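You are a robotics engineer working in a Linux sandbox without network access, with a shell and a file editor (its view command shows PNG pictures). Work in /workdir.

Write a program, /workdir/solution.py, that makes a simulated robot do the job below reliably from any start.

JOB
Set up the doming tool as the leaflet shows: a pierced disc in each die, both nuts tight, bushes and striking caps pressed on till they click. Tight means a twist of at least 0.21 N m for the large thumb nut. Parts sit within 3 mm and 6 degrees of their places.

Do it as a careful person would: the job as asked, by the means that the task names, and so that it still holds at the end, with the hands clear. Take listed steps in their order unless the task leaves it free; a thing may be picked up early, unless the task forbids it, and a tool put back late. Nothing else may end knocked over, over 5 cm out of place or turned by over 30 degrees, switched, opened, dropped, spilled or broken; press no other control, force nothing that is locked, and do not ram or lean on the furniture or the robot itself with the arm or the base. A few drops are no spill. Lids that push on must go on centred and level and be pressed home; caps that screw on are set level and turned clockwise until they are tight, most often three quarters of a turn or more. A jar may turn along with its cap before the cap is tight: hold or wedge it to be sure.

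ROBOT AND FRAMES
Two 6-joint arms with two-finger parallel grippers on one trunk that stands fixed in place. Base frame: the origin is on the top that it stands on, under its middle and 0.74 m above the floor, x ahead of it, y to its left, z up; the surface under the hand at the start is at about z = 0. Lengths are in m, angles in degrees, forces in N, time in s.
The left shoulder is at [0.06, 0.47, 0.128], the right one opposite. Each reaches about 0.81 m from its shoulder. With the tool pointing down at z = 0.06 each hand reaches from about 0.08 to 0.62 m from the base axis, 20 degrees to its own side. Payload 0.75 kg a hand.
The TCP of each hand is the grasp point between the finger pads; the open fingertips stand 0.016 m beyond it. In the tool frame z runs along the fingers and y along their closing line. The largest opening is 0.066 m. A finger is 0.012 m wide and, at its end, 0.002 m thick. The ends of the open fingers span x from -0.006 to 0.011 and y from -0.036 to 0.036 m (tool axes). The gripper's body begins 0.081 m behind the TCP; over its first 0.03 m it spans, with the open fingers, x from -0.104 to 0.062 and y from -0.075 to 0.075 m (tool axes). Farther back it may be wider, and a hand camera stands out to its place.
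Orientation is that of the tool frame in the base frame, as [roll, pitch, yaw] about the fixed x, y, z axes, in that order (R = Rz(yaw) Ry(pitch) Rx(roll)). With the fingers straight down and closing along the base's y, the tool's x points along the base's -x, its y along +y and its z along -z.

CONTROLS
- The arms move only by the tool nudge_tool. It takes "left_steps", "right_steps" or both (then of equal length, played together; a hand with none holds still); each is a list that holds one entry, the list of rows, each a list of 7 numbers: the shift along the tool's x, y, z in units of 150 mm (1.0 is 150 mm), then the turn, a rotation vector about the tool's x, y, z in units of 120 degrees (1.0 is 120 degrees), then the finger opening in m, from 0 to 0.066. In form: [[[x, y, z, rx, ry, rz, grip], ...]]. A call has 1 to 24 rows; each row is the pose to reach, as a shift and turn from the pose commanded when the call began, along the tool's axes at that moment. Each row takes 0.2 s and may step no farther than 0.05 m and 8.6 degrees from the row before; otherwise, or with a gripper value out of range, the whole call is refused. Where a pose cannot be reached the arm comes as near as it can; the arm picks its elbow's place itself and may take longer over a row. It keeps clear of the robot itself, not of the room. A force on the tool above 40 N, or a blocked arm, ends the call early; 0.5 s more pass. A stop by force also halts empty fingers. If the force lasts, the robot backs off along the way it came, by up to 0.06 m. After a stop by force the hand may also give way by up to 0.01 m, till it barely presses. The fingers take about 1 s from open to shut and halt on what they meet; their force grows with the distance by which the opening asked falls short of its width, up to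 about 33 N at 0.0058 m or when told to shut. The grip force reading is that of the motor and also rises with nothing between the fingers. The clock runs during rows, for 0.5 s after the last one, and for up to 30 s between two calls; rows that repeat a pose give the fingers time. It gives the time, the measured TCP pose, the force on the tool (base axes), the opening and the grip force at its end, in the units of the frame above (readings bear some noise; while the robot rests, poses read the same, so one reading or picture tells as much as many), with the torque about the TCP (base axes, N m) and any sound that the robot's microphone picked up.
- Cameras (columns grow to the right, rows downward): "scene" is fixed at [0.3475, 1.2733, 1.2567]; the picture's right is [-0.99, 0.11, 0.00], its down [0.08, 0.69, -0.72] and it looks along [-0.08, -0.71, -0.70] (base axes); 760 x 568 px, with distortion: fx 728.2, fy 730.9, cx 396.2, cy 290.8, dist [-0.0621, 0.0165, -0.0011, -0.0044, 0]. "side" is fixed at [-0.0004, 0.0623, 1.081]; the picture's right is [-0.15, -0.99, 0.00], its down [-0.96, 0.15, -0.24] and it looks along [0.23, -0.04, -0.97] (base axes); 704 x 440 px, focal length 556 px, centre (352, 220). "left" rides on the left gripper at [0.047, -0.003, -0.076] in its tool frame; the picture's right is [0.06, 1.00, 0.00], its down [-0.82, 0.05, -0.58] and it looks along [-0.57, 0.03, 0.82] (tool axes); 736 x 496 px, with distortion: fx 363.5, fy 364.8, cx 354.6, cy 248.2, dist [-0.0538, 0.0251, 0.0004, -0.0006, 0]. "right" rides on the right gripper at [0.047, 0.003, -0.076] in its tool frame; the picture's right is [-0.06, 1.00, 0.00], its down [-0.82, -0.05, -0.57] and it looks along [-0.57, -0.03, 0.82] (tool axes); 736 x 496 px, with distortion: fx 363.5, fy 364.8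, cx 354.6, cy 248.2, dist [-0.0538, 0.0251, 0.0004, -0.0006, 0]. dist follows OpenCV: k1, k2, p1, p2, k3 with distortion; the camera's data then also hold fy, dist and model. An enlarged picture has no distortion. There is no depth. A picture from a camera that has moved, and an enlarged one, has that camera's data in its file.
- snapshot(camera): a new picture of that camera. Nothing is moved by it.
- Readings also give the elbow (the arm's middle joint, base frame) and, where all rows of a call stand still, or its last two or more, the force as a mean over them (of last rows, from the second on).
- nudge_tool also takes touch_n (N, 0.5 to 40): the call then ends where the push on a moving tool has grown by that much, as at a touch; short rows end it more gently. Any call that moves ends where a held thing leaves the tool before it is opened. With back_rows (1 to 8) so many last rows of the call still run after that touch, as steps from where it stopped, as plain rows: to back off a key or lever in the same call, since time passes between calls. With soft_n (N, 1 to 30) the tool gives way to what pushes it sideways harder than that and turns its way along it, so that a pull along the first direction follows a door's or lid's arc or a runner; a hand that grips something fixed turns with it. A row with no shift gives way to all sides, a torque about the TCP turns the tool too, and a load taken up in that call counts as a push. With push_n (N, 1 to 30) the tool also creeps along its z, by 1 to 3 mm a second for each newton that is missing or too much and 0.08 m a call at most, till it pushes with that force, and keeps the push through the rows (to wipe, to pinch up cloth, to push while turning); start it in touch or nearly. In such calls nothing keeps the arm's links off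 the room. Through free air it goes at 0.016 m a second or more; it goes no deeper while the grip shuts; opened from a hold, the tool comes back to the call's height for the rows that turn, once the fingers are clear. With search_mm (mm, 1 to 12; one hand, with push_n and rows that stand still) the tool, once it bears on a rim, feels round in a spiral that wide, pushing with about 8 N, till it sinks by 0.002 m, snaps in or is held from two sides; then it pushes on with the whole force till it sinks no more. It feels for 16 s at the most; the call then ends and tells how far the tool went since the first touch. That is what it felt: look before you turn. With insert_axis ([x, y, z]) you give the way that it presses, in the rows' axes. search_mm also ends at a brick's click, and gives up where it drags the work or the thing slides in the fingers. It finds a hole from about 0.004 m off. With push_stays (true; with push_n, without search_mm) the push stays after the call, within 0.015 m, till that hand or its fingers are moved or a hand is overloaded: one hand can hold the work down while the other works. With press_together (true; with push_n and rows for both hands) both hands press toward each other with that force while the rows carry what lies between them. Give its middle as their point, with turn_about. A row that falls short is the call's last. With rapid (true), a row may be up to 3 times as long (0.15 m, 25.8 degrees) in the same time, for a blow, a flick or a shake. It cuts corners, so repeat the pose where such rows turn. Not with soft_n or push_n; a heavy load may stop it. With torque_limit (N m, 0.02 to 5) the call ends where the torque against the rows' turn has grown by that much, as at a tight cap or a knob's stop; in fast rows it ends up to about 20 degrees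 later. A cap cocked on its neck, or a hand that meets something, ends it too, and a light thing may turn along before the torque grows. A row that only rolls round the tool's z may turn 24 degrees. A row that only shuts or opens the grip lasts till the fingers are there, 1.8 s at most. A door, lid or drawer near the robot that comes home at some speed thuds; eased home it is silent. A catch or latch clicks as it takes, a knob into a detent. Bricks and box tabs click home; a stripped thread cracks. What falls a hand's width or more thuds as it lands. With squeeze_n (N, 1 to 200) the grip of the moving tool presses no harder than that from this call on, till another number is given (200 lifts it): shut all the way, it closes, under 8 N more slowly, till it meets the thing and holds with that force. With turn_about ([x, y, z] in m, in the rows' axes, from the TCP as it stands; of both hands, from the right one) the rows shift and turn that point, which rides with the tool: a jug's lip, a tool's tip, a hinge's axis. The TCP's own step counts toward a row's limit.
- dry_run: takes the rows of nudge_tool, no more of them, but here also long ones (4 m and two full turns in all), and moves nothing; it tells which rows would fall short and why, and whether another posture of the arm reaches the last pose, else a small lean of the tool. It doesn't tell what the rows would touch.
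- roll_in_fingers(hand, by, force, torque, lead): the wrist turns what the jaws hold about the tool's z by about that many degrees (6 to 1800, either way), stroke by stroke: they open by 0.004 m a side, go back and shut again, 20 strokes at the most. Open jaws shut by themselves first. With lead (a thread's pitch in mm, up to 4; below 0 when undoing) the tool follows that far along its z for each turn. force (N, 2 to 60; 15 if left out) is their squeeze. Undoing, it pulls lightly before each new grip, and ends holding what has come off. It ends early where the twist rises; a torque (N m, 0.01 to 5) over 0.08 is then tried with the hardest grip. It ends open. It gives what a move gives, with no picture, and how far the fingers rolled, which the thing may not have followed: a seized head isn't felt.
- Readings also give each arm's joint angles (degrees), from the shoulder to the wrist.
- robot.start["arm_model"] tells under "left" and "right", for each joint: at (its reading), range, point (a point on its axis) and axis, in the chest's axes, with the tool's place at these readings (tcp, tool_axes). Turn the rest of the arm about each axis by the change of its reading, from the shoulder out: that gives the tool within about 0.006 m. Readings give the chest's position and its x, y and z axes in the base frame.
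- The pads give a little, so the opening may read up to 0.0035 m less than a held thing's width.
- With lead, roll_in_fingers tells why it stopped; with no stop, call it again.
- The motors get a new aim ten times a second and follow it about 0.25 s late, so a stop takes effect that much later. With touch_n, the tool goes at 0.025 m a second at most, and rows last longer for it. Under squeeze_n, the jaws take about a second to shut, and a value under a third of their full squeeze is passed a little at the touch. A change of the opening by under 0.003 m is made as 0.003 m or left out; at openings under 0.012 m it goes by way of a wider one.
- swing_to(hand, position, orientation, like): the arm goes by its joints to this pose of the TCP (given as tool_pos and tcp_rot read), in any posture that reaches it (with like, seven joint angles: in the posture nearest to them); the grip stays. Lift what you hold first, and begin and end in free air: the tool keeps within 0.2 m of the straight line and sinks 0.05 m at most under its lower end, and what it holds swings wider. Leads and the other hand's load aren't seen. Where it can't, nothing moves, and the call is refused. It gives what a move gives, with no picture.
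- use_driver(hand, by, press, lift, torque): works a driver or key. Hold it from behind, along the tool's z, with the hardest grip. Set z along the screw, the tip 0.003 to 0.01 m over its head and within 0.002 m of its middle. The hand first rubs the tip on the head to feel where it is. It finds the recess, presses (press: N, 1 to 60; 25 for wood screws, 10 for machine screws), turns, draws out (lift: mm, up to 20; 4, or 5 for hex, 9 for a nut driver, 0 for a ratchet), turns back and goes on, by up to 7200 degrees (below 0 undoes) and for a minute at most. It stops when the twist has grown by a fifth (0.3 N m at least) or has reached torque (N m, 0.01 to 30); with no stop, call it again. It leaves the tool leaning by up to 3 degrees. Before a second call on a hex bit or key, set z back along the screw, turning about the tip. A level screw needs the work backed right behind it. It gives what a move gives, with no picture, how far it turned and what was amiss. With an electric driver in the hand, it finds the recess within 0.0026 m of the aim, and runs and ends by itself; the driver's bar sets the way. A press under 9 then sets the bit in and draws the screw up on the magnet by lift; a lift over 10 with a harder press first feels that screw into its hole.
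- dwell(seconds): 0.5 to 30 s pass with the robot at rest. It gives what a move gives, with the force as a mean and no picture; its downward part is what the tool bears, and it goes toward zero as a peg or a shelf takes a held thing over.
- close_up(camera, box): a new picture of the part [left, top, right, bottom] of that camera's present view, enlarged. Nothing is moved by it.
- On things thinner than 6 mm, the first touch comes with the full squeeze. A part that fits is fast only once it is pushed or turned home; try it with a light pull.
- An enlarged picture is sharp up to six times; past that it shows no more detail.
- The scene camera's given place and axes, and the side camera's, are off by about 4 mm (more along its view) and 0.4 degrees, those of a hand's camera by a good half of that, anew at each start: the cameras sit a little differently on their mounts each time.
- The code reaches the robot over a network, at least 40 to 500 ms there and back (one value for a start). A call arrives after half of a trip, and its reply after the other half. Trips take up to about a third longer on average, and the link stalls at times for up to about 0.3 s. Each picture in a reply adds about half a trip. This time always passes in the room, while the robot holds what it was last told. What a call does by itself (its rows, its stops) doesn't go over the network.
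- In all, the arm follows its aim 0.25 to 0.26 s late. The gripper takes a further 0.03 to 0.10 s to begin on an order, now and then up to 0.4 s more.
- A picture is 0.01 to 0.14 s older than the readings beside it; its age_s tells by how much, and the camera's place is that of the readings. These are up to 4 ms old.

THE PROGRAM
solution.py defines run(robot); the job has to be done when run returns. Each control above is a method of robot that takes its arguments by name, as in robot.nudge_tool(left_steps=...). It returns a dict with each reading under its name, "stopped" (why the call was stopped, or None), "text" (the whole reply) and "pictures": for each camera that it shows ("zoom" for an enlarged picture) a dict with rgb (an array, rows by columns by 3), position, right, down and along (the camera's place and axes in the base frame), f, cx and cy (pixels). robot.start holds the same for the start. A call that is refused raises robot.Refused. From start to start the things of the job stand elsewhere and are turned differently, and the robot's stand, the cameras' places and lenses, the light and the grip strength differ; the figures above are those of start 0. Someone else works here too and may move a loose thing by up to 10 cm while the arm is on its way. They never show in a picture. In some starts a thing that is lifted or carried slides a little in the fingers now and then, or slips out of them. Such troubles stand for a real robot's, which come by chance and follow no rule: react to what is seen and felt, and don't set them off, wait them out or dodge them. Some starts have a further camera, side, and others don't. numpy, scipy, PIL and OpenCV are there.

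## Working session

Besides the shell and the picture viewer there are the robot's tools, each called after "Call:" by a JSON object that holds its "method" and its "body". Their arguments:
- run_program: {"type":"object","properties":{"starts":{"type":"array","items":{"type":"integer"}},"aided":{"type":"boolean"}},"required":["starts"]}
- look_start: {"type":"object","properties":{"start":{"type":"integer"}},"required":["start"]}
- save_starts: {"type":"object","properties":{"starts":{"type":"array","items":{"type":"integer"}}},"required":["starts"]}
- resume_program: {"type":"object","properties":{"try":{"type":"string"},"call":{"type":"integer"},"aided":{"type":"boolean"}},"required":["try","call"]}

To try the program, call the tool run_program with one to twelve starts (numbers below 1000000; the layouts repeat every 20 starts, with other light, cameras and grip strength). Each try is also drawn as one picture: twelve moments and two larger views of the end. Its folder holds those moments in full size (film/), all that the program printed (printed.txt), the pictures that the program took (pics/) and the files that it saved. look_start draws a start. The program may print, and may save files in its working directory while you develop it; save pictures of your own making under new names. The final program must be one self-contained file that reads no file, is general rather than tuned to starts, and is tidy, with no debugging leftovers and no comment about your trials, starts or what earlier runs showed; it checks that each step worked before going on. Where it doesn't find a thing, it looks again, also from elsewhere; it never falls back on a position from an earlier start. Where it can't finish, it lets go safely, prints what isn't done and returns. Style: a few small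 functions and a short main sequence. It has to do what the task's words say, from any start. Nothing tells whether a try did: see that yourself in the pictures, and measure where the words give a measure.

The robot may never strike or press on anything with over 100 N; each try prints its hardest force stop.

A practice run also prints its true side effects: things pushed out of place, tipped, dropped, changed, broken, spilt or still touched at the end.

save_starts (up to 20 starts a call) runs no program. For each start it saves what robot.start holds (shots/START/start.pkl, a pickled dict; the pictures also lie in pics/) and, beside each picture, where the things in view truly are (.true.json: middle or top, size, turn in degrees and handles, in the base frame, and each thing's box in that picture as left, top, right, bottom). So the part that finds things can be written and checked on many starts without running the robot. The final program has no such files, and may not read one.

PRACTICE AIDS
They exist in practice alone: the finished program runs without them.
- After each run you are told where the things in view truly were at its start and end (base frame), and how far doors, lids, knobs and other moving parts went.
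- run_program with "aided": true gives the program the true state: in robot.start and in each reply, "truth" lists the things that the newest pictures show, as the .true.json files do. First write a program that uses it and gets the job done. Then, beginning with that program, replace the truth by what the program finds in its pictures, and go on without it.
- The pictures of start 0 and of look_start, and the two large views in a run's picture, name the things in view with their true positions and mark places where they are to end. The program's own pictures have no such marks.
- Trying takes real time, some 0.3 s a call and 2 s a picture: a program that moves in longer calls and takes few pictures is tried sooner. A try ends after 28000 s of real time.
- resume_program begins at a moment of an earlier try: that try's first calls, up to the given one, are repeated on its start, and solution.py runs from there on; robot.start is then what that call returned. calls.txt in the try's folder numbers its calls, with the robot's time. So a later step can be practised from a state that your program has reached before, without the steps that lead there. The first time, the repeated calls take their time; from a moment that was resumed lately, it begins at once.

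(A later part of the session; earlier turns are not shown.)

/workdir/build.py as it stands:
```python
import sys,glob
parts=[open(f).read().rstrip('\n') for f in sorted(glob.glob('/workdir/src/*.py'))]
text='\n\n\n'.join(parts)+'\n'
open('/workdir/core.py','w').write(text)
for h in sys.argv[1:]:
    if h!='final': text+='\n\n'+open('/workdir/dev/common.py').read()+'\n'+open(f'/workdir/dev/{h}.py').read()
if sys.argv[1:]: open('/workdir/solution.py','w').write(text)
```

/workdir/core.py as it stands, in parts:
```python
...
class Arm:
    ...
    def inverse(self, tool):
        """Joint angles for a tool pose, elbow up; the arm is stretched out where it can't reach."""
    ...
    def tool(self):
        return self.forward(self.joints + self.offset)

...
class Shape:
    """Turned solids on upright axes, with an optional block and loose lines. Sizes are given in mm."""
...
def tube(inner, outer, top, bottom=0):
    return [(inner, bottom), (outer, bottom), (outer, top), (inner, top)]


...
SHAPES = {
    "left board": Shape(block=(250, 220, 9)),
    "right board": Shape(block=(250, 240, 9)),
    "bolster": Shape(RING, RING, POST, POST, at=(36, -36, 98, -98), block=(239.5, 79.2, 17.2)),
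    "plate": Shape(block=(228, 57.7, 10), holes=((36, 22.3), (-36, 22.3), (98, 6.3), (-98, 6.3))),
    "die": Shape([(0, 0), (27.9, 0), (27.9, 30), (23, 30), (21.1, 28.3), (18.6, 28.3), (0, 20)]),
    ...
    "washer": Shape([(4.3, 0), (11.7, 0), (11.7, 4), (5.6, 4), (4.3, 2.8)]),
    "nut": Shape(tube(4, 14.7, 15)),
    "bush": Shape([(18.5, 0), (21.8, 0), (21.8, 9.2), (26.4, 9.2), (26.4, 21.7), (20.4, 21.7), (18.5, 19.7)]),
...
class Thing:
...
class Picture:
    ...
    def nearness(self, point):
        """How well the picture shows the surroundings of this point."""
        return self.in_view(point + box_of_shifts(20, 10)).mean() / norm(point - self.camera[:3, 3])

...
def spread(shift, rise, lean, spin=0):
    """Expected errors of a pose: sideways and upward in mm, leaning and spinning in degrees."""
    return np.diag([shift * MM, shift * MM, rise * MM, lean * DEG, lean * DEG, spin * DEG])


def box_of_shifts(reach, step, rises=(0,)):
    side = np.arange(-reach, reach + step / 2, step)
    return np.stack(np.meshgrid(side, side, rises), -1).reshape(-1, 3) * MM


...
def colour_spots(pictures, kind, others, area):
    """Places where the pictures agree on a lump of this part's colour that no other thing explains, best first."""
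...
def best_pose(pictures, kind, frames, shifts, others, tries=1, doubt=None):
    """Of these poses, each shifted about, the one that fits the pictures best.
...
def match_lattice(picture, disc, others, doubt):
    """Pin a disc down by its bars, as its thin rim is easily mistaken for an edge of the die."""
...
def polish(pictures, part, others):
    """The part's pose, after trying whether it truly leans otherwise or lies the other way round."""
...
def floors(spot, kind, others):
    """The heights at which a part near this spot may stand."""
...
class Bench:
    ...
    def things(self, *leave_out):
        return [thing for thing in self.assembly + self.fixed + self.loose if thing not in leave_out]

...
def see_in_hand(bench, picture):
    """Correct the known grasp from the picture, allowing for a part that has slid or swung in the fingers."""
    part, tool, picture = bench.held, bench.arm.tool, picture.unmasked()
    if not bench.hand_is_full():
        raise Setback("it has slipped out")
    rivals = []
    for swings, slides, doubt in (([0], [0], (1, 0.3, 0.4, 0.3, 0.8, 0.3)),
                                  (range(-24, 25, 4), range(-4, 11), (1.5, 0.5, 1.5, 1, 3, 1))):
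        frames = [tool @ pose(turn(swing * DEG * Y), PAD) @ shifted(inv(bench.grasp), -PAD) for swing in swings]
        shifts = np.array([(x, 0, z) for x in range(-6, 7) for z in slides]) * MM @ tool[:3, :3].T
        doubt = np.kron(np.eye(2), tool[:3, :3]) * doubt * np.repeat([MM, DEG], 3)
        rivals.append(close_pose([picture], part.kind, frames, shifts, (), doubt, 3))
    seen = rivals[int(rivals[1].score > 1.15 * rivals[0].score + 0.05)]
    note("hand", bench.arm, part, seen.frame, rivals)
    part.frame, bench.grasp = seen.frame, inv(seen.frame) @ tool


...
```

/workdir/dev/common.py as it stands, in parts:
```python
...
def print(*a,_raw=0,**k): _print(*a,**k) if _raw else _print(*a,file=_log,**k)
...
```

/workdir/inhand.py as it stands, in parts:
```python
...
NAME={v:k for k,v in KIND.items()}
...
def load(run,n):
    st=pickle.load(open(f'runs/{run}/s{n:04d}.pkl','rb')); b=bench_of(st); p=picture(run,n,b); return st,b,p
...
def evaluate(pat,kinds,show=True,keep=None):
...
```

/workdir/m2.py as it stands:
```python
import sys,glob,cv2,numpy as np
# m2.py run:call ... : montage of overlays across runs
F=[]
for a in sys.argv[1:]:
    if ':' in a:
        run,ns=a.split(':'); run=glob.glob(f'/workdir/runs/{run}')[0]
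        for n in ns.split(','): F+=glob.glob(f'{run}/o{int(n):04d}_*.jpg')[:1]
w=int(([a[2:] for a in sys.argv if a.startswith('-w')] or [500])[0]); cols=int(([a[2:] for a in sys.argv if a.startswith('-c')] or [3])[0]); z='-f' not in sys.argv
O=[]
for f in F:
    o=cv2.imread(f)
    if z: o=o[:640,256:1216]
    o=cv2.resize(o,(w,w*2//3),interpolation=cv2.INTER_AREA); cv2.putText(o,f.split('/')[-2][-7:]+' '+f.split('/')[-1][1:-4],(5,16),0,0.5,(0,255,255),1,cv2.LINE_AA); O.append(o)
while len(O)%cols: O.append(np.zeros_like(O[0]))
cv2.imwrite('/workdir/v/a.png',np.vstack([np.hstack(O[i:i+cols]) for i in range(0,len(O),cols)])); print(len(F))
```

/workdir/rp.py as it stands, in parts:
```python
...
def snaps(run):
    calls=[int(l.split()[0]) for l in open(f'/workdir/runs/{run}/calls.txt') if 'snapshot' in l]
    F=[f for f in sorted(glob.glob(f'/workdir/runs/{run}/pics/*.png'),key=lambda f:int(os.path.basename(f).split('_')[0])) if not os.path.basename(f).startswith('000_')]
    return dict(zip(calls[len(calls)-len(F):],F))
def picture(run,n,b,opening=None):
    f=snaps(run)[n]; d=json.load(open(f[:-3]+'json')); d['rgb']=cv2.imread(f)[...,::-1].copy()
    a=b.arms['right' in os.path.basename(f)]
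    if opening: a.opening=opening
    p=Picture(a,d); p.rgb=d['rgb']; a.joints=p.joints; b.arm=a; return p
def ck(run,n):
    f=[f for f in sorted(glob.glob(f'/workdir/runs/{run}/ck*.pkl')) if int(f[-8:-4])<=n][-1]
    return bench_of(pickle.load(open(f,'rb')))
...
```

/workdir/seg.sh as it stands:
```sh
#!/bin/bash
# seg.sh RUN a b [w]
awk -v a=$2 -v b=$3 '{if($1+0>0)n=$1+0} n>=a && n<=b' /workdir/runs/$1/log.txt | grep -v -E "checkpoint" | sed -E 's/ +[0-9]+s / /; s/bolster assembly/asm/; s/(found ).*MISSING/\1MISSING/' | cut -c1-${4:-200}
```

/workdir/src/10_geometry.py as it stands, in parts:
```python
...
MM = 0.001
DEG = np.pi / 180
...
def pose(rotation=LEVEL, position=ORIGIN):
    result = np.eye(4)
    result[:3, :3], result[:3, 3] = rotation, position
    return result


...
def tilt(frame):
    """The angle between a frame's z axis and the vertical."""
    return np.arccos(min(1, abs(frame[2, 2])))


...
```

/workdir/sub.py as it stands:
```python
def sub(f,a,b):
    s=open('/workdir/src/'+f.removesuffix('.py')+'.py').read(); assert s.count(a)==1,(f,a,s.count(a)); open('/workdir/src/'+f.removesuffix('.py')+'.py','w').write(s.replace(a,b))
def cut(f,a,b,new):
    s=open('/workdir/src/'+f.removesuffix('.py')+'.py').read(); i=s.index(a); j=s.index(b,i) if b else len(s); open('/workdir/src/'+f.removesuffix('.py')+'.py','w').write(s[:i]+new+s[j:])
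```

```bash
cd /workdir && python3 - <<'E'
from sub import *
sub('30_shapes','tube(4, 14.7, 15)','tube(4.4, 14.5, 15)')
E
python3 build.py && cat > t5.py <<'E'
from inhand import *
import core,sys
V={'old':[(4.3, 0), (11.7, 0), (11.7, 4), (5.6, 4), (4.3, 2.8)],'a':[(4.4, 0.6), (11.55, 0.3), (11.55, 4), (5.4, 4), (4.4, 3)],'b':[(4.4, 1), (11.6, 0.3), (11.4, 4), (5.35, 4), (4.4, 3)],'c':[(4.4, 1), (11.7, 0.3), (11.7, 3.5), (11.2, 4),(5.35, 4), (4.4, 3)]}
for k in sys.argv[1].split(','):
    SHAPES['washer']=Shape(V[k]); print('==',k); evaluate('03[25]*',['washer'])
E
(python3 t5.py a,b > /tmp/o1 & python3 t5.py old,c > /tmp/o2; wait); cat /tmp/o1 /tmp/o2
```

```text
== a
3213 265 r washer err [-0.5 -0.4 -1.8] 14 tool 10 foot [ 2.6 -0.1 12.1] moved [-1.6 -0.1 -0.2]
3213 268 r washer err [-0.8  0.2 -2.2] -9 tool 21 foot [ 2.6 -0.  12.1] moved [ 0.   0.1 -0. ]
359 279 l washer err [ 1.4 -0.5  3.4] -1 tool 0 foot [ 3.3  0.1 12.4] moved [-0.2  0.1  0.3]
359 281 l washer err [ 0.8 -0.5  3.1] 0 tool 3 foot [ 3.1  0.2 12.6] moved [-0.2  0.1  0.2]
washer 48 median [ 0.06 -0.2   0.29  0.13] mad [0.9  0.48 0.83 0.6 ] rms [0.77 0.61 1.17 2.43]
== b
3213 265 r washer err [-0.2 -0.4 -0.8] 15 tool 10 foot [ 3.  -0.1 11.1] moved [-1.1 -0.1 -1.1]
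3213 268 r washer err [-0.7  0.2 -1.2] -8 tool 21 foot [ 3.1 -0.  11.1] moved [ 0.  0. -0.]
359 279 l washer err [ 1.3 -0.5  3.4] -1 tool 0 foot [ 3.1  0.  12.3] moved [-0.3  0.   0.2]
359 281 l washer err [ 0.6 -0.6  3.1] 1 tool 3 foot [ 2.9  0.1 12.5] moved [-0.2  0.1  0.2]
washer 48 median [ 0.14 -0.21  0.91  0.34] mad [0.73 0.44 0.72 0.55] rms [0.66 0.65 1.22 2.52]
== old
354 265 r washer err [-0.1 -0.2  1.4] 5 tool 10 foot [ 5.4  0.1 12. ] moved [ 2.4  0.1 -0.7]
354 267 r washer err [ 0.4 -0.4  1. ] 5 tool 10 foot [ 5.4  0.1 12. ] moved [ 0. -0. -0.]
354 291 l washer err [ 1.5  1.  -3.1] 3 tool 20 foot [ 2.2  0.1 15.9] moved [-1.   0.1  2.6]
354 293 l washer err [ 0.3  0.7 -2. ] 4 tool 16 foot [ 2.2  0.1 15.7] moved [ 0.1 -0.  -0.2]
359 279 l washer err [ 1.3 -0.7  3.2] -1 tool 0 foot [ 3.2 -0.2 12.4] moved [-0.3 -0.2  0.3]
washer 48 median [-0.38 -0.18 -0.4   0.12] mad [1.03 0.43 1.46 0.78] rms [0.91 0.63 1.38 1.48]
== c
3213 265 r washer err [ 1.5 -0.3  3.3] 0 tool 10 foot [6.  0.  7.6] moved [ 1.8  0.  -4.7]
3213 268 r washer err [0.2 0.2 3.2] -2 tool 21 foot [6.  0.  7.5] moved [-0.  -0.  -0.1]
359 279 l washer err [ 1.3 -0.6  3.4] -1 tool 0 foot [ 3.1 -0.  12.3] moved [-0.3 -0.   0.2]
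359 281 l washer err [ 0.8 -0.7  3.3] 0 tool 3 foot [ 3.  -0.  12.4] moved [-0.1  0.   0. ]
washer 48 median [ 0.24 -0.16  0.86  0.35] mad [0.92 0.43 1.01 0.57] rms [0.81 0.65 1.48 0.79]
```

```bash
cd /workdir && python3 - <<'E'
from sub import *
sub('30_shapes','[(4.3, 0), (11.7, 0), (11.7, 4), (5.6, 4), (4.3, 2.8)]','[(4.4, 0.5), (11.6, 0.2), (11.6, 4), (5.4, 4), (4.4, 3)]')
sub('80_handle','''    seen = rivals[int(rivals[1].score > 1.15 * rivals[0].score + 0.05)]''','''    swing = norm(np.cross(*(rival.frame[:3, 2] for rival in rivals)))
    seen = rivals[int(rivals[1].score > 1.15 * rivals[0].score + 0.05 + 0.5 * swing)]''')
E
python3 build.py; (python3 inhand.py '03[25]*' washer,nut,cap,bush > /tmp/o1 & python3 inhand.py '03[25]*' punch,sleeve,die > /tmp/o2; wait); cat /tmp/o1 /tmp/o2; ls runs | tr '\n' ' '; grep -h found runs/035_start6/log.txt | head -3 | cut -c1-600
```

```text
321 763 r cap err [-1.  -2.5 -1.1] -2 tool 10 foot [ 4.6  0.1 20.4] moved [-0.3  0.1  1. ]
3213 335 r nut err [-3.9  0.4 -4.7] -1 tool 1 foot [ 1.3  0.2 22.7] moved [-4.1  0.2 -0.4]
3213 337 r nut err [-3.  -0.1 -2.2] -1 tool 3 foot [ 1.8 -0.2 20.4] moved [ 0.5 -0.4 -2.3]
3213 451 r nut err [-2.3 -0.4 -1.1] 1 tool 20 foot [ 6.8 -0.1 19.9] moved [-1.4 -0.1 -0.5]
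354 444 l nut err [ 1.7  1.8 -1. ] -0 tool 31 foot [-0.8  0.  17.8] moved [ 0.6  0.  -1. ]
356 565 r nut err [-1.8  0.1 -3.1] 4 tool 0 foot [ 0.3 -0.1 24. ] moved [-3.5 -0.1  3.9]
356 568 r nut err [-0.6  0.5 -2.6] -5 tool 7 foot [ 0.3 -0.1 23.9] moved [ 0.   0.  -0.1]
washer 48 median [-0.12 -0.18  0.15  0.14] mad [0.74 0.53 0.75 0.5 ] rms [0.79 0.64 0.93 0.59]
nut 57 median [-0.27 -0.13 -0.04  0.27] mad [0.76 0.56 0.86 0.88] rms [1.07 0.62 1.22 1.13]
bush 22 median [ 0.26 -0.06  0.85  0.13] mad [0.69 0.81 0.4  0.82] rms [0.59 0.77 0.88 0.57]
cap 20 median [-0.44 -0.12 -1.51 -0.12] mad [0.81 0.74 0.33 1.07] rms [0.8  0.92 1.42 0.86]
321 196 r sleeve err [-0.5  2.4  1.6] 1 tool 50 foot [-14.8  -0.   22.5] moved [ 1.2 -0.  -2.8]
321 198 r sleeve err [-0.9  2.5  1.1] -1 tool 49 foot [-14.8  -0.   22.5] moved [ 0. -0.  0.]
321 656 r punch err [-0.3 -2.3  1.5] -0 tool 9 foot [ 5.9  1.1 54.3] moved [ 0.  -0.1  0. ]
3213 212 r sleeve err [ 3.1 -0.3  3.1] 0 tool 0 foot [ 2.6 -0.  35.5] moved [-0.9 -0.   1.1]
3213 214 r sleeve err [2.5 0.2 2.2] -0 tool 1 foot [ 2.5 -0.1 36.2] moved [-0.1 -0.   0.6]
323 128 r sleeve err [-0.6  2.3 -0.3] 0 tool 1 foot [ 2.7 -0.2 34. ] moved [-0.5 -0.2  1. ]
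323 161 l sleeve err [-0.  -1.3  3.4] -0 tool 41 foot [-13.7  -0.1  28.3] moved [-0.6 -0.1 -0.2]
323 163 l sleeve err [-0.8 -1.5  3.3] -0 tool 39 foot [-13.6  -0.1  28.2] moved [ 0.1  0.1 -0.1]
323 174 l sleeve err [-1.1 -1.   5.1] -2 tool 38 foot [-14.6   0.3  25. ] moved [-1.1  0.3 -3.2]
323 176 l sleeve err [-1.2 -1.6  4.3] -1 tool 44 foot [-14.5   0.3  25.1] moved [0.1 0.  0.1]
323 190 l sleeve err [-0.5 -1.5  4.7] 0 tool 44 foot [-14.3   0.2  25.3] moved [ 0.3 -0.1  0.2]
3511 637 r punch err [ 2.4 -0.7  1.1] -0 tool 50 foot [43.5 -1.2 38.3] moved [ 4.  -1.2 -0.3]
353 157 l sleeve err [-0.7 -2.1  3.1] 0 tool 40 foot [-14.   -0.1  28.5] moved [-0.4 -0.1  0.4]
353 159 l sleeve err [-0.7 -1.7  3.9] -0 tool 39 foot [-14.   -0.1  28.6] moved [0.  0.1 0. ]
353 172 l sleeve err [-0.3 -1.9  3.6] -2 tool 38 foot [-13.5   0.2  28. ] moved [ 0.4  0.2 -0.6]
353 174 l sleeve err [-0.3 -1.9  4.1] -2 tool 39 foot [-13.5   0.3  27.9] moved [-0.   0.1 -0.1]
353 187 l sleeve err [-1.  -1.7  4.1] -2 tool 38 foot [-13.5   0.2  28.1] moved [ 0.  -0.1  0.1]
359 135 l sleeve err [2.2 0.9 0.7] 0 tool 0 foot [ 3.3 -0.1 35.6] moved [-0.5 -0.1  0.7]
359 137 l sleeve err [2.2 1.9 1.6] 1 tool 0 foot [ 3.3 -0.1 35.8] moved [ 0.  -0.   0.2]
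359 184 l sleeve err [ 0.2 -1.3  4.5] 0 tool 10 foot [-2.5 -0.  34.7] moved [-1.2 -0.   0.3]
359 186 l sleeve err [ 0.7 -1.4  3.6] 0 tool 10 foot [-2.4 -0.  35.1] moved [0.1 0.  0.4]
die 49 median [ 0.03  0.13 -0.11  0.32] mad [0.66 0.69 0.56 0.33] rms [0.59 0.65 0.57 0.64]
sleeve 61 median [0.11 0.12 1.18 0.11] mad [0.99 1.33 1.27 0.9 ] rms [1.02 1.21 2.12 0.85]
punch 53 median [-0.03 -0.25  0.39 -0.29] mad [0.66 0.79 0.72 0.68] rms [0.75 0.85 0.86 0.77]
008_start0 008_start10 008_start5 009_start1 009_start11 009_start12 009_start13 009_start14 009_start2 009_start3 009_start4 009_start6 009_start7 009_start8 009_start9 030_start0 030_start13 030_start2 030_start5 031_start0 032_start1 032_start13 032_start2 032_start3 033_start3 034_start13 035_start10 035_start11 035_start3 035_start4 035_start6 035_start7 035_start8 035_start9   34   67s l  found pla[319,-444,26]0.76 sle[218,174,31]1.31 sle[207,40,13]T92:1.25 bus[338,-266,20]1.43 bus[352,-347,20]1.38 cap[235,-250,18]1.40 cap[232,-370,18]1.40 nut[303,89,17]1.31 nut[268,194,17]1.25 die[426,127,22]1.24 die[423,264,22]1.24 pun[412,-365,45]1.39 pun[417,-280,45]1.38 dis[474,-286,16]T45:1.24 dis[348,180,20]T22:1.15 was[281,150,22]1.38 was[281,265,22]1.37 
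 124  259s r  found pla[319,-444,26]0.76 sle[218,174,31]1.31 sle[207,40,13]T92:1.25 bus[338,-266,20]1.43 bus[352,-347,20]1.38 cap[235,-250,18]1.40 cap[232,-370,18]1.40 nut[303,89,17]1.31 nut[268,194,17]1.25 pun[412,-365,45]1.39 pun[417,-280,45]1.38 was[281,150,22]1.38 was[281,265,22]1.37 dis[474,-290,16]T44:1.16 
 145  310s r  found pla[319,-444,26]0.76 sle[218,174,31]1.31 sle[207,40,13]T92:1.25 bus[338,-266,20]1.43 bus[352,-347,20]1.38 cap[235,-250,18]1.40 cap[232,-370,18]1.40 nut[303,89,17]1.31 nut[268,194,17]1.25 pun[412,-365,45]1.39 pun[417,-280,45]1.38 was[281,150,22]1.38 was[281,265,22]1.37 dis[478,-205,14]T44:1.08 
```

```bash
cd /workdir && cat > t6.py <<'E'
from inhand import *
import time
def survey_pics(run):
    n0=int(sorted(glob.glob(f'runs/{run}/ck*.pkl'))[0][-8:-4]); b=ck(run,n0); N=[n for n in snaps(run) if n<=n0]
    P=[]; T=[]
    for n in N:
        st=pickle.load(open(f'runs/{run}/s{n:04d}.pkl','rb')); P.append(picture(run,n,b)); T+=st['truth'] or []
    return b,P,T
def nearest(T,part):
    c=[t for t in T if t['name']==NAME[part.kind]]
    if not c: return None
    t=min(c,key=lambda t:norm(t['centre']-part.middle)); return ((part.middle-t['centre'])/MM).round().astype(int).tolist(),t['tilt']
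if __name__=='__main__':
  for run in sys.argv[1:]:
    b,P,T=survey_pics(run); b.loose=[t for t in b.loose if t.kind!='disc']
    left,right=b.fixed[:2]; area=(0.07,b.far_edge+0.025),(right.frame[1,3]-0.28,left.frame[1,3]+0.26); others=b.things()
    spots=colour_spots(P,'disc',others,area)[:7]
    print(run,'far',round(b.far_edge*1000))
    for spot in spots:
        near=sorted(P,key=lambda p:-p.nearness(spot))[:4]
        frames=[pose(position=[*spot[:2],z]) for z in floors(spot,'disc',others)]
        a=best_pose(near,'disc',frames,box_of_shifts(12,2),others); s=f'  {(a.middle/MM).round().astype(int)} {a.score:.2f} ev {a.evidence:.0f}'
        if a.score<0.6: continue
        c=polish(near,a,others); s+=f' pol T{tilt(c.frame)/DEG:.0f} {c.score:.2f} ev {c.evidence:.0f} |'
        for part in a,c:
            L=[]
            for p in near[:3]:
                q=Thing('disc',part.frame); match_lattice(p,q,others,spread(2,1,1.5,2)); L.append(q.score*.25)
            s+=' '+str(np.round(L,2))
            if c is a: break
        print(s,nearest(T,a))
E
(python3 t6.py 035_start6 035_start8 035_start11 035_start3 > /tmp/o1 & python3 t6.py 035_start4 035_start7 035_start9 035_start10 > /tmp/o2; wait); cat /tmp/o1 /tmp/o2
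```

```text
035_start6 far 466
  [346 180  24] 1.14 ev 426 pol T0 1.14 ev 426 | [0.31 0.27 0.26] ([-4, 0, 0], 0)
  [346 254  24] 1.12 ev 412 pol T1 1.12 ev 412 | [0.33 0.35 0.32] ([-4, -1, 0], 0)
035_start8 far 472
  [352 230  25] 1.11 ev 402 pol T0 1.11 ev 402 | [0.31 0.27 0.26] ([2, 0, 1], 0)
  [352 306  24] 1.14 ev 427 pol T1 1.14 ev 427 | [0.32 0.36 0.31] ([2, 1, 0], 0)
035_start11 far 467
  [348 180  24] 1.11 ev 403 pol T0 1.11 ev 403 | [0.29 0.25 0.23] ([-2, 0, 0], 0)
  [348 256  24] 1.13 ev 422 pol T0 1.13 ev 422 | [0.33 0.33 0.29] ([-2, 1, 0], 0)
035_start3 far 420
  [301 135  23] 1.19 ev 461 pol T0 1.19 ev 461 | [0.33 0.31 0.3 ] ([4, 4, -1], 0)
  [300 210  22] 1.23 ev 512 pol T1 1.23 ev 512 | [0.34 0.37 0.3 ] ([3, 4, -2], 0)
035_start4 far 463
  [344 127  26] 1.31 ev 555 pol T0 1.31 ev 555 | [0.35 0.31 0.34] ([-1, -2, 2], 0)
  [347 203  25] 1.36 ev 606 pol T0 1.36 ev 606 | [0.35 0.4  0.37] ([-2, -1, 1], 0)
035_start7 far 477
  [358 229  24] 1.30 ev 559 pol T0 1.30 ev 559 | [0.43 0.35 0.38] ([8, -1, 0], 0)
  [357 305  24] 1.31 ev 550 pol T1 1.31 ev 550 | [0.45 0.44 0.29] ([7, 0, 0], 0)
035_start9 far 415
  [296 333  24] 1.12 ev 401 pol T0 1.12 ev 401 | [0.26 0.26 0.25] ([-4, 3, 0], 0)
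  [296 407  23] 1.14 ev 419 pol T1 1.14 ev 419 | [0.3  0.24 0.28] ([-4, 2, -1], 0)
035_start10 far 468
  [348 130  24] 1.18 ev 452 pol T1 1.18 ev 452 | [0.42 0.34 0.3 ] ([-2, 0, 0], 0)
  [348 206  23] 1.29 ev 549 pol T1 1.29 ev 549 | [0.43 0.42 0.38] ([-2, 1, -1], 0)
```

```bash
cd /workdir && for w in check seat hand; do echo $w; grep -h " disc $w" runs/03[025]*/log.txt | sed 's/.*\] //' | awk '{print $1}' | sort -n | tr '\n' ' '; echo; done
```

```text
check
0.43 0.43 0.46 0.47 0.72 0.76 0.76 0.76 0.77 0.92 1.03 1.07 1.08 1.09 1.12 1.12 1.16 1.27 1.87 2.03 2.07 2.08 2.15 2.15 2.16 2.17 2.27 2.28 2.29 2.29 2.31 2.41 2.44 2.45 2.53 2.59 2.65 
seat
0.52 0.99 1.01 1.05 1.08 1.08 1.09 1.41 1.46 1.69 1.80 1.81 1.83 1.89 1.96 2.01 2.10 2.11 2.12 2.14 2.17 2.26 2.28 2.29 2.31 2.32 2.33 2.38 2.38 2.41 2.41 2.45 2.57 2.61 2.62 2.62 2.72 2.82 
hand
0.51 0.56 0.56 0.62 0.63 0.67 0.75 0.92 0.97 1.00 1.01 1.02 1.02 1.03 1.05 1.05 1.05 1.05 1.06 1.06 1.06 1.06 1.07 1.08 1.09 1.09 1.10 1.11 1.11 1.11 1.12 1.14 1.16 1.18 1.21 1.22 1.25 1.25 1.25 1.27 1.29 1.29 1.32 1.33 1.36 1.41 1.42 1.47 1.50 1.57 1.58 1.63 1.64 1.67 1.70 1.81 1.92 1.92 1.99 2.00 2.05 2.07 2.11 2.23 2.34 2.35 2.37 2.40 2.43 2.45 2.46 2.53 2.78 
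```

```bash
cd /workdir && ./seg.sh 035_start11 630 700 170; ./seg.sh 035_start4 655 700 170
```

```text
 632 r punch grip open 35.3 [-0.5 56.9 2.0]
 637 r punch hand [3.3 0.1 0.0][0.1 0.0 -0.2] 1.10 1.20 
 637 r asm [0.9 1.5 0.4][-0.0 -0.0 -0.3] 0.68
 639 r punch hand [0.0 -0.1 -0.3][0.2 0.1 -0.2] 1.17 1.27 
 639 r asm [-0.1 -0.3 0.2][0.0 -0.0 -0.0] 0.68
 646 r  lowered  [-0.3 0.3 36.6]-2 [0.5 0.7 31.7]-1 [0.9 1.1 29.7]6 [1.4 6.3 30.7]16 35.2
 650 r punch hand [4.8 -0.3 -6.6][0.1 9.2 -0.2] 0.87 1.41 SLID
 650 r asm [-0.3 -2.5 -0.5][-0.0 0.0 0.1] 0.45
punch: it can't be set down as it is held
 653 r punch hand [0.1 0.7 0.1][-0.0 0.2 0.0] 1.08 0.92 
 655 r punch hand [-0.5 -0.3 0.4][0.0 -0.3 -0.1] 1.22 1.12 
 658 r  lowered  [-0.2 0.3 1.5]-1 [-0.4 -0.3 -1.4]2 35.2
 662 r punch check [5.8 6.6 0.1][-0.6 0.1 0.2] 0.50
punch: it isn't where it should be
 680 l asm [-1.8 1.1 -0.2][0.0 0.0 0.3] 0.63
 680 l  found cap[256,-369,18]1.41 cap[235,-306,18]1.41 pun[183,12,17]T89:1.17 
 680 l  leg punch [182.9 11.8 17.4] lean 89 tool 49 pitch 40 cost 4.8 
 684 l punch check [-0.6 -3.6 1.8][-1.5 0.4 0.4] 1.40
 687 l punch grip open 35.4 [11.8 50.6 6.1]
 692 l punch hand [-1.0 0.1 0.2][0.1 -0.0 0.2] 0.98 1.06 
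 692 l asm [-0.8 -1.0 0.2][0.0 0.0 -0.2] 0.63
 694 l punch hand [0.0 0.1 -0.1][0.1 0.1 0.2] 0.74 0.87 
 694 l asm [-0.2 -0.1 -0.1][0.0 0.0 -0.1] 0.64
 655 r punch hand [0.1 -0.2 0.3][-0.0 -0.0 -0.4] 1.44 1.44 
 657 r punch hand [-0.2 -0.2 -0.2][0.0 0.2 -0.1] 1.44 1.44 
 659 r  lowered  [0.1 0.6 2.3]-0 [-0.1 0.1 0.2]2 35.3
 663 r punch check [-0.1 0.1 0.1][0.6 0.2 0.1] 1.34
 663 l  leg punch [199.9 -39.9 18.6] lean 89 tool 42 pitch 50 cost 6.8 
 669 l punch check [0.8 -0.0 0.1][0.0 0.0 -0.0] 0.13
punch: it isn't where it should be
 685 l asm [-0.6 -0.6 -1.1][-0.0 -0.0 0.1] 0.76
 685 l  found cap[259,-336,17]1.38 cap[280,-404,17]1.38 pun[132,0,15]T89:1.34 
 685 l  leg punch [132.2 0.4 15.1] lean 89 tool 18 pitch 80 cost 10.5 STAGE [209.9 -76.0 18.1][-0.3 1.0 -0.0]
 688 l punch check [0.8 -0.0 1.3][0.1 0.1 -0.3] 1.14
 691 l punch grip open 35.3 [-23.7 36.0 6.1]
 695 l punch hand [-0.3 1.0 -0.5][0.1 -0.2 -0.4] 1.14 1.20 
 697 l punch hand [-0.1 -0.2 -0.4][-0.1 0.3 0.3] 1.21 1.23 
```

```bash
cd /workdir && for w in check seat hand; do echo $w; grep -h " disc $w" runs/035*/log.txt | sed 's/.*\] //' | awk '{print $1}' | sort -n | tr '\n' ' '; echo; done; grep -h -B1 -A3 "washer: \|punch: some" runs/035_start10/log.txt runs/035_start7/log.txt | cut -c1-200
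```

```text
check
0.43 0.43 0.46 0.47 0.72 0.76 0.76 0.76 0.77 0.92 1.12 1.87 2.03 2.08 2.16 2.17 2.27 2.29 2.29 2.44 2.65 
seat
1.69 1.80 1.83 1.89 2.10 2.11 2.14 2.28 2.31 2.33 2.38 2.38 2.45 2.57 2.61 2.62 
hand
0.51 0.56 0.56 0.62 0.67 1.05 1.09 1.11 1.14 1.16 1.21 1.25 1.25 1.27 1.29 1.32 1.33 1.36 1.42 1.47 1.50 1.57 1.63 1.64 1.67 1.70 1.92 1.92 2.00 2.05 2.07 2.11 2.34 2.40 2.45 2.46 2.53 
 253  435s r washer check [-2.0 -0.6 0.0][0.2 0.3 0.1] 1.20
washer: something is in the fingers' way
 276  481s l  found bus[311,-349,21]1.42 bus[372,-428,20]1.37 cap[238,-396,17]1.37 cap[220,-286,14]T17:1.33 nut[242,80,16]1.30 nut[222,202,16]1.26 pun[432,-420,46]1.43 pun[432,-335,46]1.43 was[283,101
 276  481s r  leg washer [283.3 100.6 21.4] lean 0 tool 10 pitch 10 cost 0.9 
 282  497s r washer check [-0.5 -1.1 -0.2][-0.0 -0.2 0.0] 1.13
--
 577 1054s l punch check [-1.8 -1.4 0.0][-0.9 -0.4 -1.7] 1.46
punch: something is in the fingers' way
 599 1097s r bolster assembly [-0.2 -0.0 0.6][-0.0 -0.0 0.1] 0.72
 599 1097s r  found cap[269,-205,17]1.41 cap[246,-317,17]1.41 pun[430,-132,18]T90:1.34 
 599 1097s l  leg punch [430.4 -131.9 17.8] lean 90 tool 40 pitch 50 cost 5.1 
```

```bash
cd /workdir && awk '$1>=250 && $1<=260' runs/035_start10/moves.txt | cut -c1-170; grep -h " 24[0-9] .*leg" runs/035_start10/log.txt; awk '$1>=574 && $1<=584' runs/035_start7/moves.txt | cut -c1-170;  grep -h " 57[0-9] .*leg" runs/035_start7/log.txt; python3 m2.py 035_start10:253 035_start7:577 -c2 -w740
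```

```text
250 24 [0.2749, -0.2029, 0.1677] [-175.0, -1.0, -59.4] [-4.7, -5.7, -3.1] [52.8, -4.7, 0.0, 107.2, -3.0, 73.2, -67.1] 0.0371
251 20 [0.2736, 0.0925, 0.1276] [-177.8, -9.9, 42.3] [-6.4, -18.5, -2.8] [70.1, 52.4, 0.0, 26.1, -2.7, 91.8, -152.8] 0.0371
252 5 [0.2778, 0.0886, 0.0766] [-178.4, -9.7, 41.3] [8.4, 21.8, 0.8] [69.8, 49.6, 0.0, 41.1, -3.2, 80.0, -151.4] 0.0371
254 5 [0.2778, 0.0968, 0.0428] [-177.8, -9.8, 42.1] [-7.0, -17.8, -0.5] [69.8, 52.5, 0.0, 42.0, -2.7, 75.8, -152.1] 0.0371
255 4 [0.28, 0.0968, 0.0351] [-178.0, -10.0, 42.1] [-0.7, 1.1, 3.5] [69.7, 53.0, 0.0, 42.6, -3.0, 74.6, -152.1] 0.0371
256 2 [0.2785, 0.0944, 0.0295] [-178.2, -9.3, 42.1] [2.2, 7.9, 1.8] [69.7, 53.0, 0.0, 43.5, -2.8, 74.3, -152.1] 0.0371
257 2 [0.279, 0.0949, 0.0288] [-178.0, -9.4, 42.0] [0.8, 2.3, 0.9] [69.7, 53.0, 0.0, 43.7, -2.8, 74.0, -152.0] 0.0371
258 2 [0.2791, 0.0948, 0.0287] [-178.0, -9.4, 42.0] [-0.1, 1.7, 1.5] [69.7, 53.0, 0.0, 43.7, -2.8, 74.0, -152.0] 0.0371
259 1 [0.2792, 0.0948, 0.0286] [-178.0, -9.4, 41.8] [-3.6, -8.3, 0.7] [69.7, 53.0, 0.0, 43.7, -2.8, 74.0, -151.8] 0.049
260 5 [0.273, 0.09, 0.0746] [-178.0, -9.5, 42.0] [1.1, 2.2, -4.7] [70.1, 49.5, 0.0, 41.6, -2.8, 79.5, -151.8] 0.049
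 247  416s r  leg washer [283.4 100.7 21.4] lean 0 tool 10 pitch 10 cost 0.7 
574 2 [0.2775, -0.5521, 0.2188] [176.9, -0.3, 179.4] [-4.4, 1.5, -3.7] [-23.1, -23.1, 0.0, 114.8, 2.8, 89.7, -22.6] 0.0474
575 21 [0.4279, -0.0751, 0.1527] [-177.6, 49.7, 97.3] [-12.0, 12.9, -1.6] [47.8, 38.7, 0.0, 59.6, 40.4, 46.6, -55.2] 0.0503
576 8 [0.4271, -0.0786, 0.0589] [-179.1, 50.1, 95.7] [0.6, 0.2, 3.1] [48.1, 44.7, 0.0, 67.3, 51.6, 36.3, -70.9] 0.0503
578 6 [0.4289, -0.1142, 0.0342] [-179.2, 50.7, 94.4] [-12.5, 15.1, 1.5] [50.1, 53.6, 0.0, 55.3, 49.3, 37.5, -67.3] 0.0503
579 3 [0.4285, -0.1137, 0.0214] [-178.7, 50.3, 94.8] [-6.6, 7.1, 3.6] [50.1, 54.8, 0.0, 55.3, 49.9, 37.1, -67.9] 0.0503
580 2 [0.4311, -0.1153, 0.0227] [-179.3, 51.0, 95.0] [3.0, -2.7, 3.1] [50.1, 54.9, 0.0, 55.3, 50.5, 36.1, -68.4] 0.0503
581 2 [0.4295, -0.1141, 0.021] [-179.3, 50.4, 94.4] [-1.8, 1.1, 2.6] [50.1, 54.9, 0.0, 55.3, 49.9, 36.7, -68.2] 0.05
582 2 [0.4295, -0.1141, 0.021] [-179.3, 50.4, 94.4] [-2.2, 1.9, 2.0] [50.1, 54.9, 0.0, 55.3, 49.9, 36.7, -68.2] 0.05
583 1 [0.4322, -0.1128, 0.0213] [-179.6, 50.5, 94.3] [1.3, -2.7, 2.2] [49.8, 54.9, 0.0, 55.3, 50.1, 36.6, -68.6] 0.0622
584 4 [0.4271, -0.0811, 0.0525] [-179.6, 50.6, 94.5] [11.9, -13.6, -4.0] [48.1, 45.8, 0.0, 66.9, 53.5, 36.2, -73.5] 0.0622
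 572 1038s l  leg punch [430.8 -131.6 18.2] lean 89 tool 50 pitch 40 cost 4.8 
2
```

View /workdir/v/a.png

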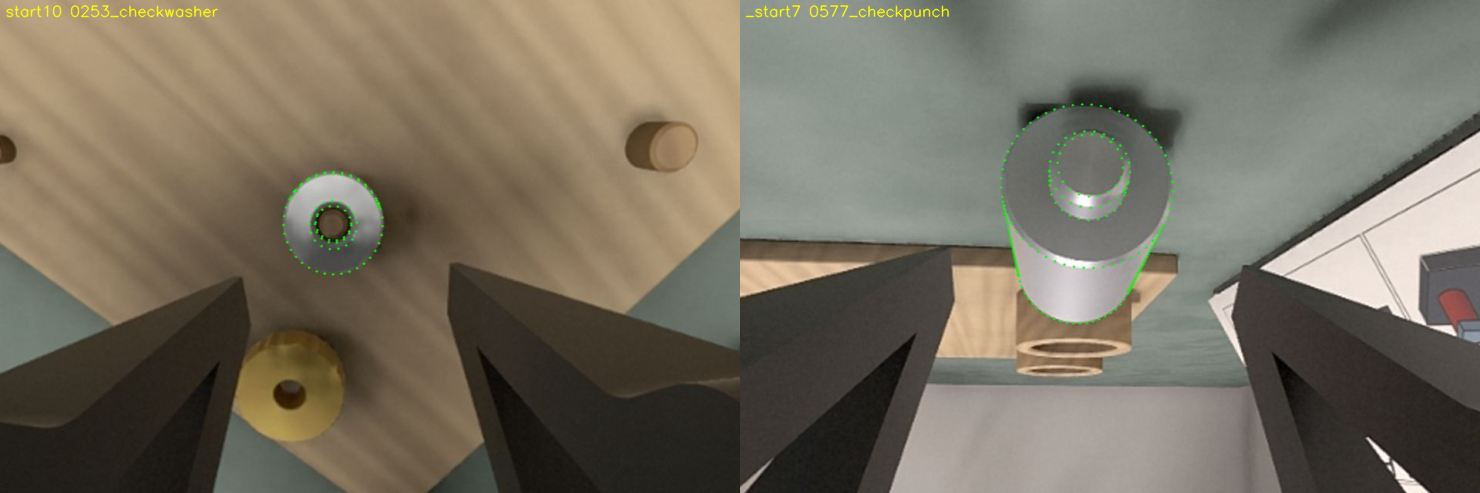

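```bash
cd /workdir && cat > t7.py <<'E'
from inhand import *
import re
for run,n,rng in ('035_start10',253,(252,258)),('035_start7',577,(576,582)):
    st,b,p=load(run,n); a=b.arm
    for l in open(f'runs/{run}/moves.txt'):
        k=int(l.split()[0])
        if rng[0]<=k<=rng[1]:
            L=[eval(x) for x in re.findall(r'\[[^\]]*\]',l)]
            a.joints=a.inverse(pose(Rotation.from_euler('xyz',L[1],degrees=True).as_matrix(),L[0])); print(k,(a.tool[:3,3]/MM).round(1),(a.joints/DEG).round(1))
E
python3 t7.py; grep -n "^25[4-8] \|^ *25[4-8]" runs/035_start10/calls.txt | cut -c1-200
```

```text
252 [276.1  88.6  74.9] [  69.8   49.7   41.    -3.2   80.1 -151.4]
254 [275.9  96.8  41. ] [  69.8   52.5   41.9   -2.7   75.8 -152. ]
255 [278.1  96.8  33.3] [  69.7   53.    42.6   -2.9   74.6 -152. ]
256 [276.6  94.4  27.7] [  69.7   53.    43.5   -2.8   74.4 -152. ]
257 [277.1  94.9  27. ] [  69.7   53.1   43.5   -2.7   74.1 -152. ]
258 [277.2  94.8  26.9] [  69.6   53.1   43.6   -2.7   74.1 -152. ]
576 [426.8 -82.8  57.2] [-48.1  44.7  67.2 -51.7  36.4  70.9]
578 [ 428.2 -118.8   32.8] [-50.   53.6  55.3 -49.2  37.5  67.1]
579 [ 427.7 -118.2   19.9] [-50.   54.7  55.4 -50.   37.1  68. ]
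580 [ 430.2 -119.8   21.3] [-50.1  54.8  55.3 -50.6  36.1  68.4]
581 [ 428.7 -118.7   19.6] [-50.1  54.9  55.3 -49.9  36.7  68.3]
582 [ 428.7 -118.7   19.6] [-50.1  54.9  55.3 -49.9  36.7  68.3]
254:254 436.9 s nudge_tool
255:255 438.3 s nudge_tool
256:256 439.4 s nudge_tool
257:257 440.6 s nudge_tool
258:258 441.6 s nudge_tool
```

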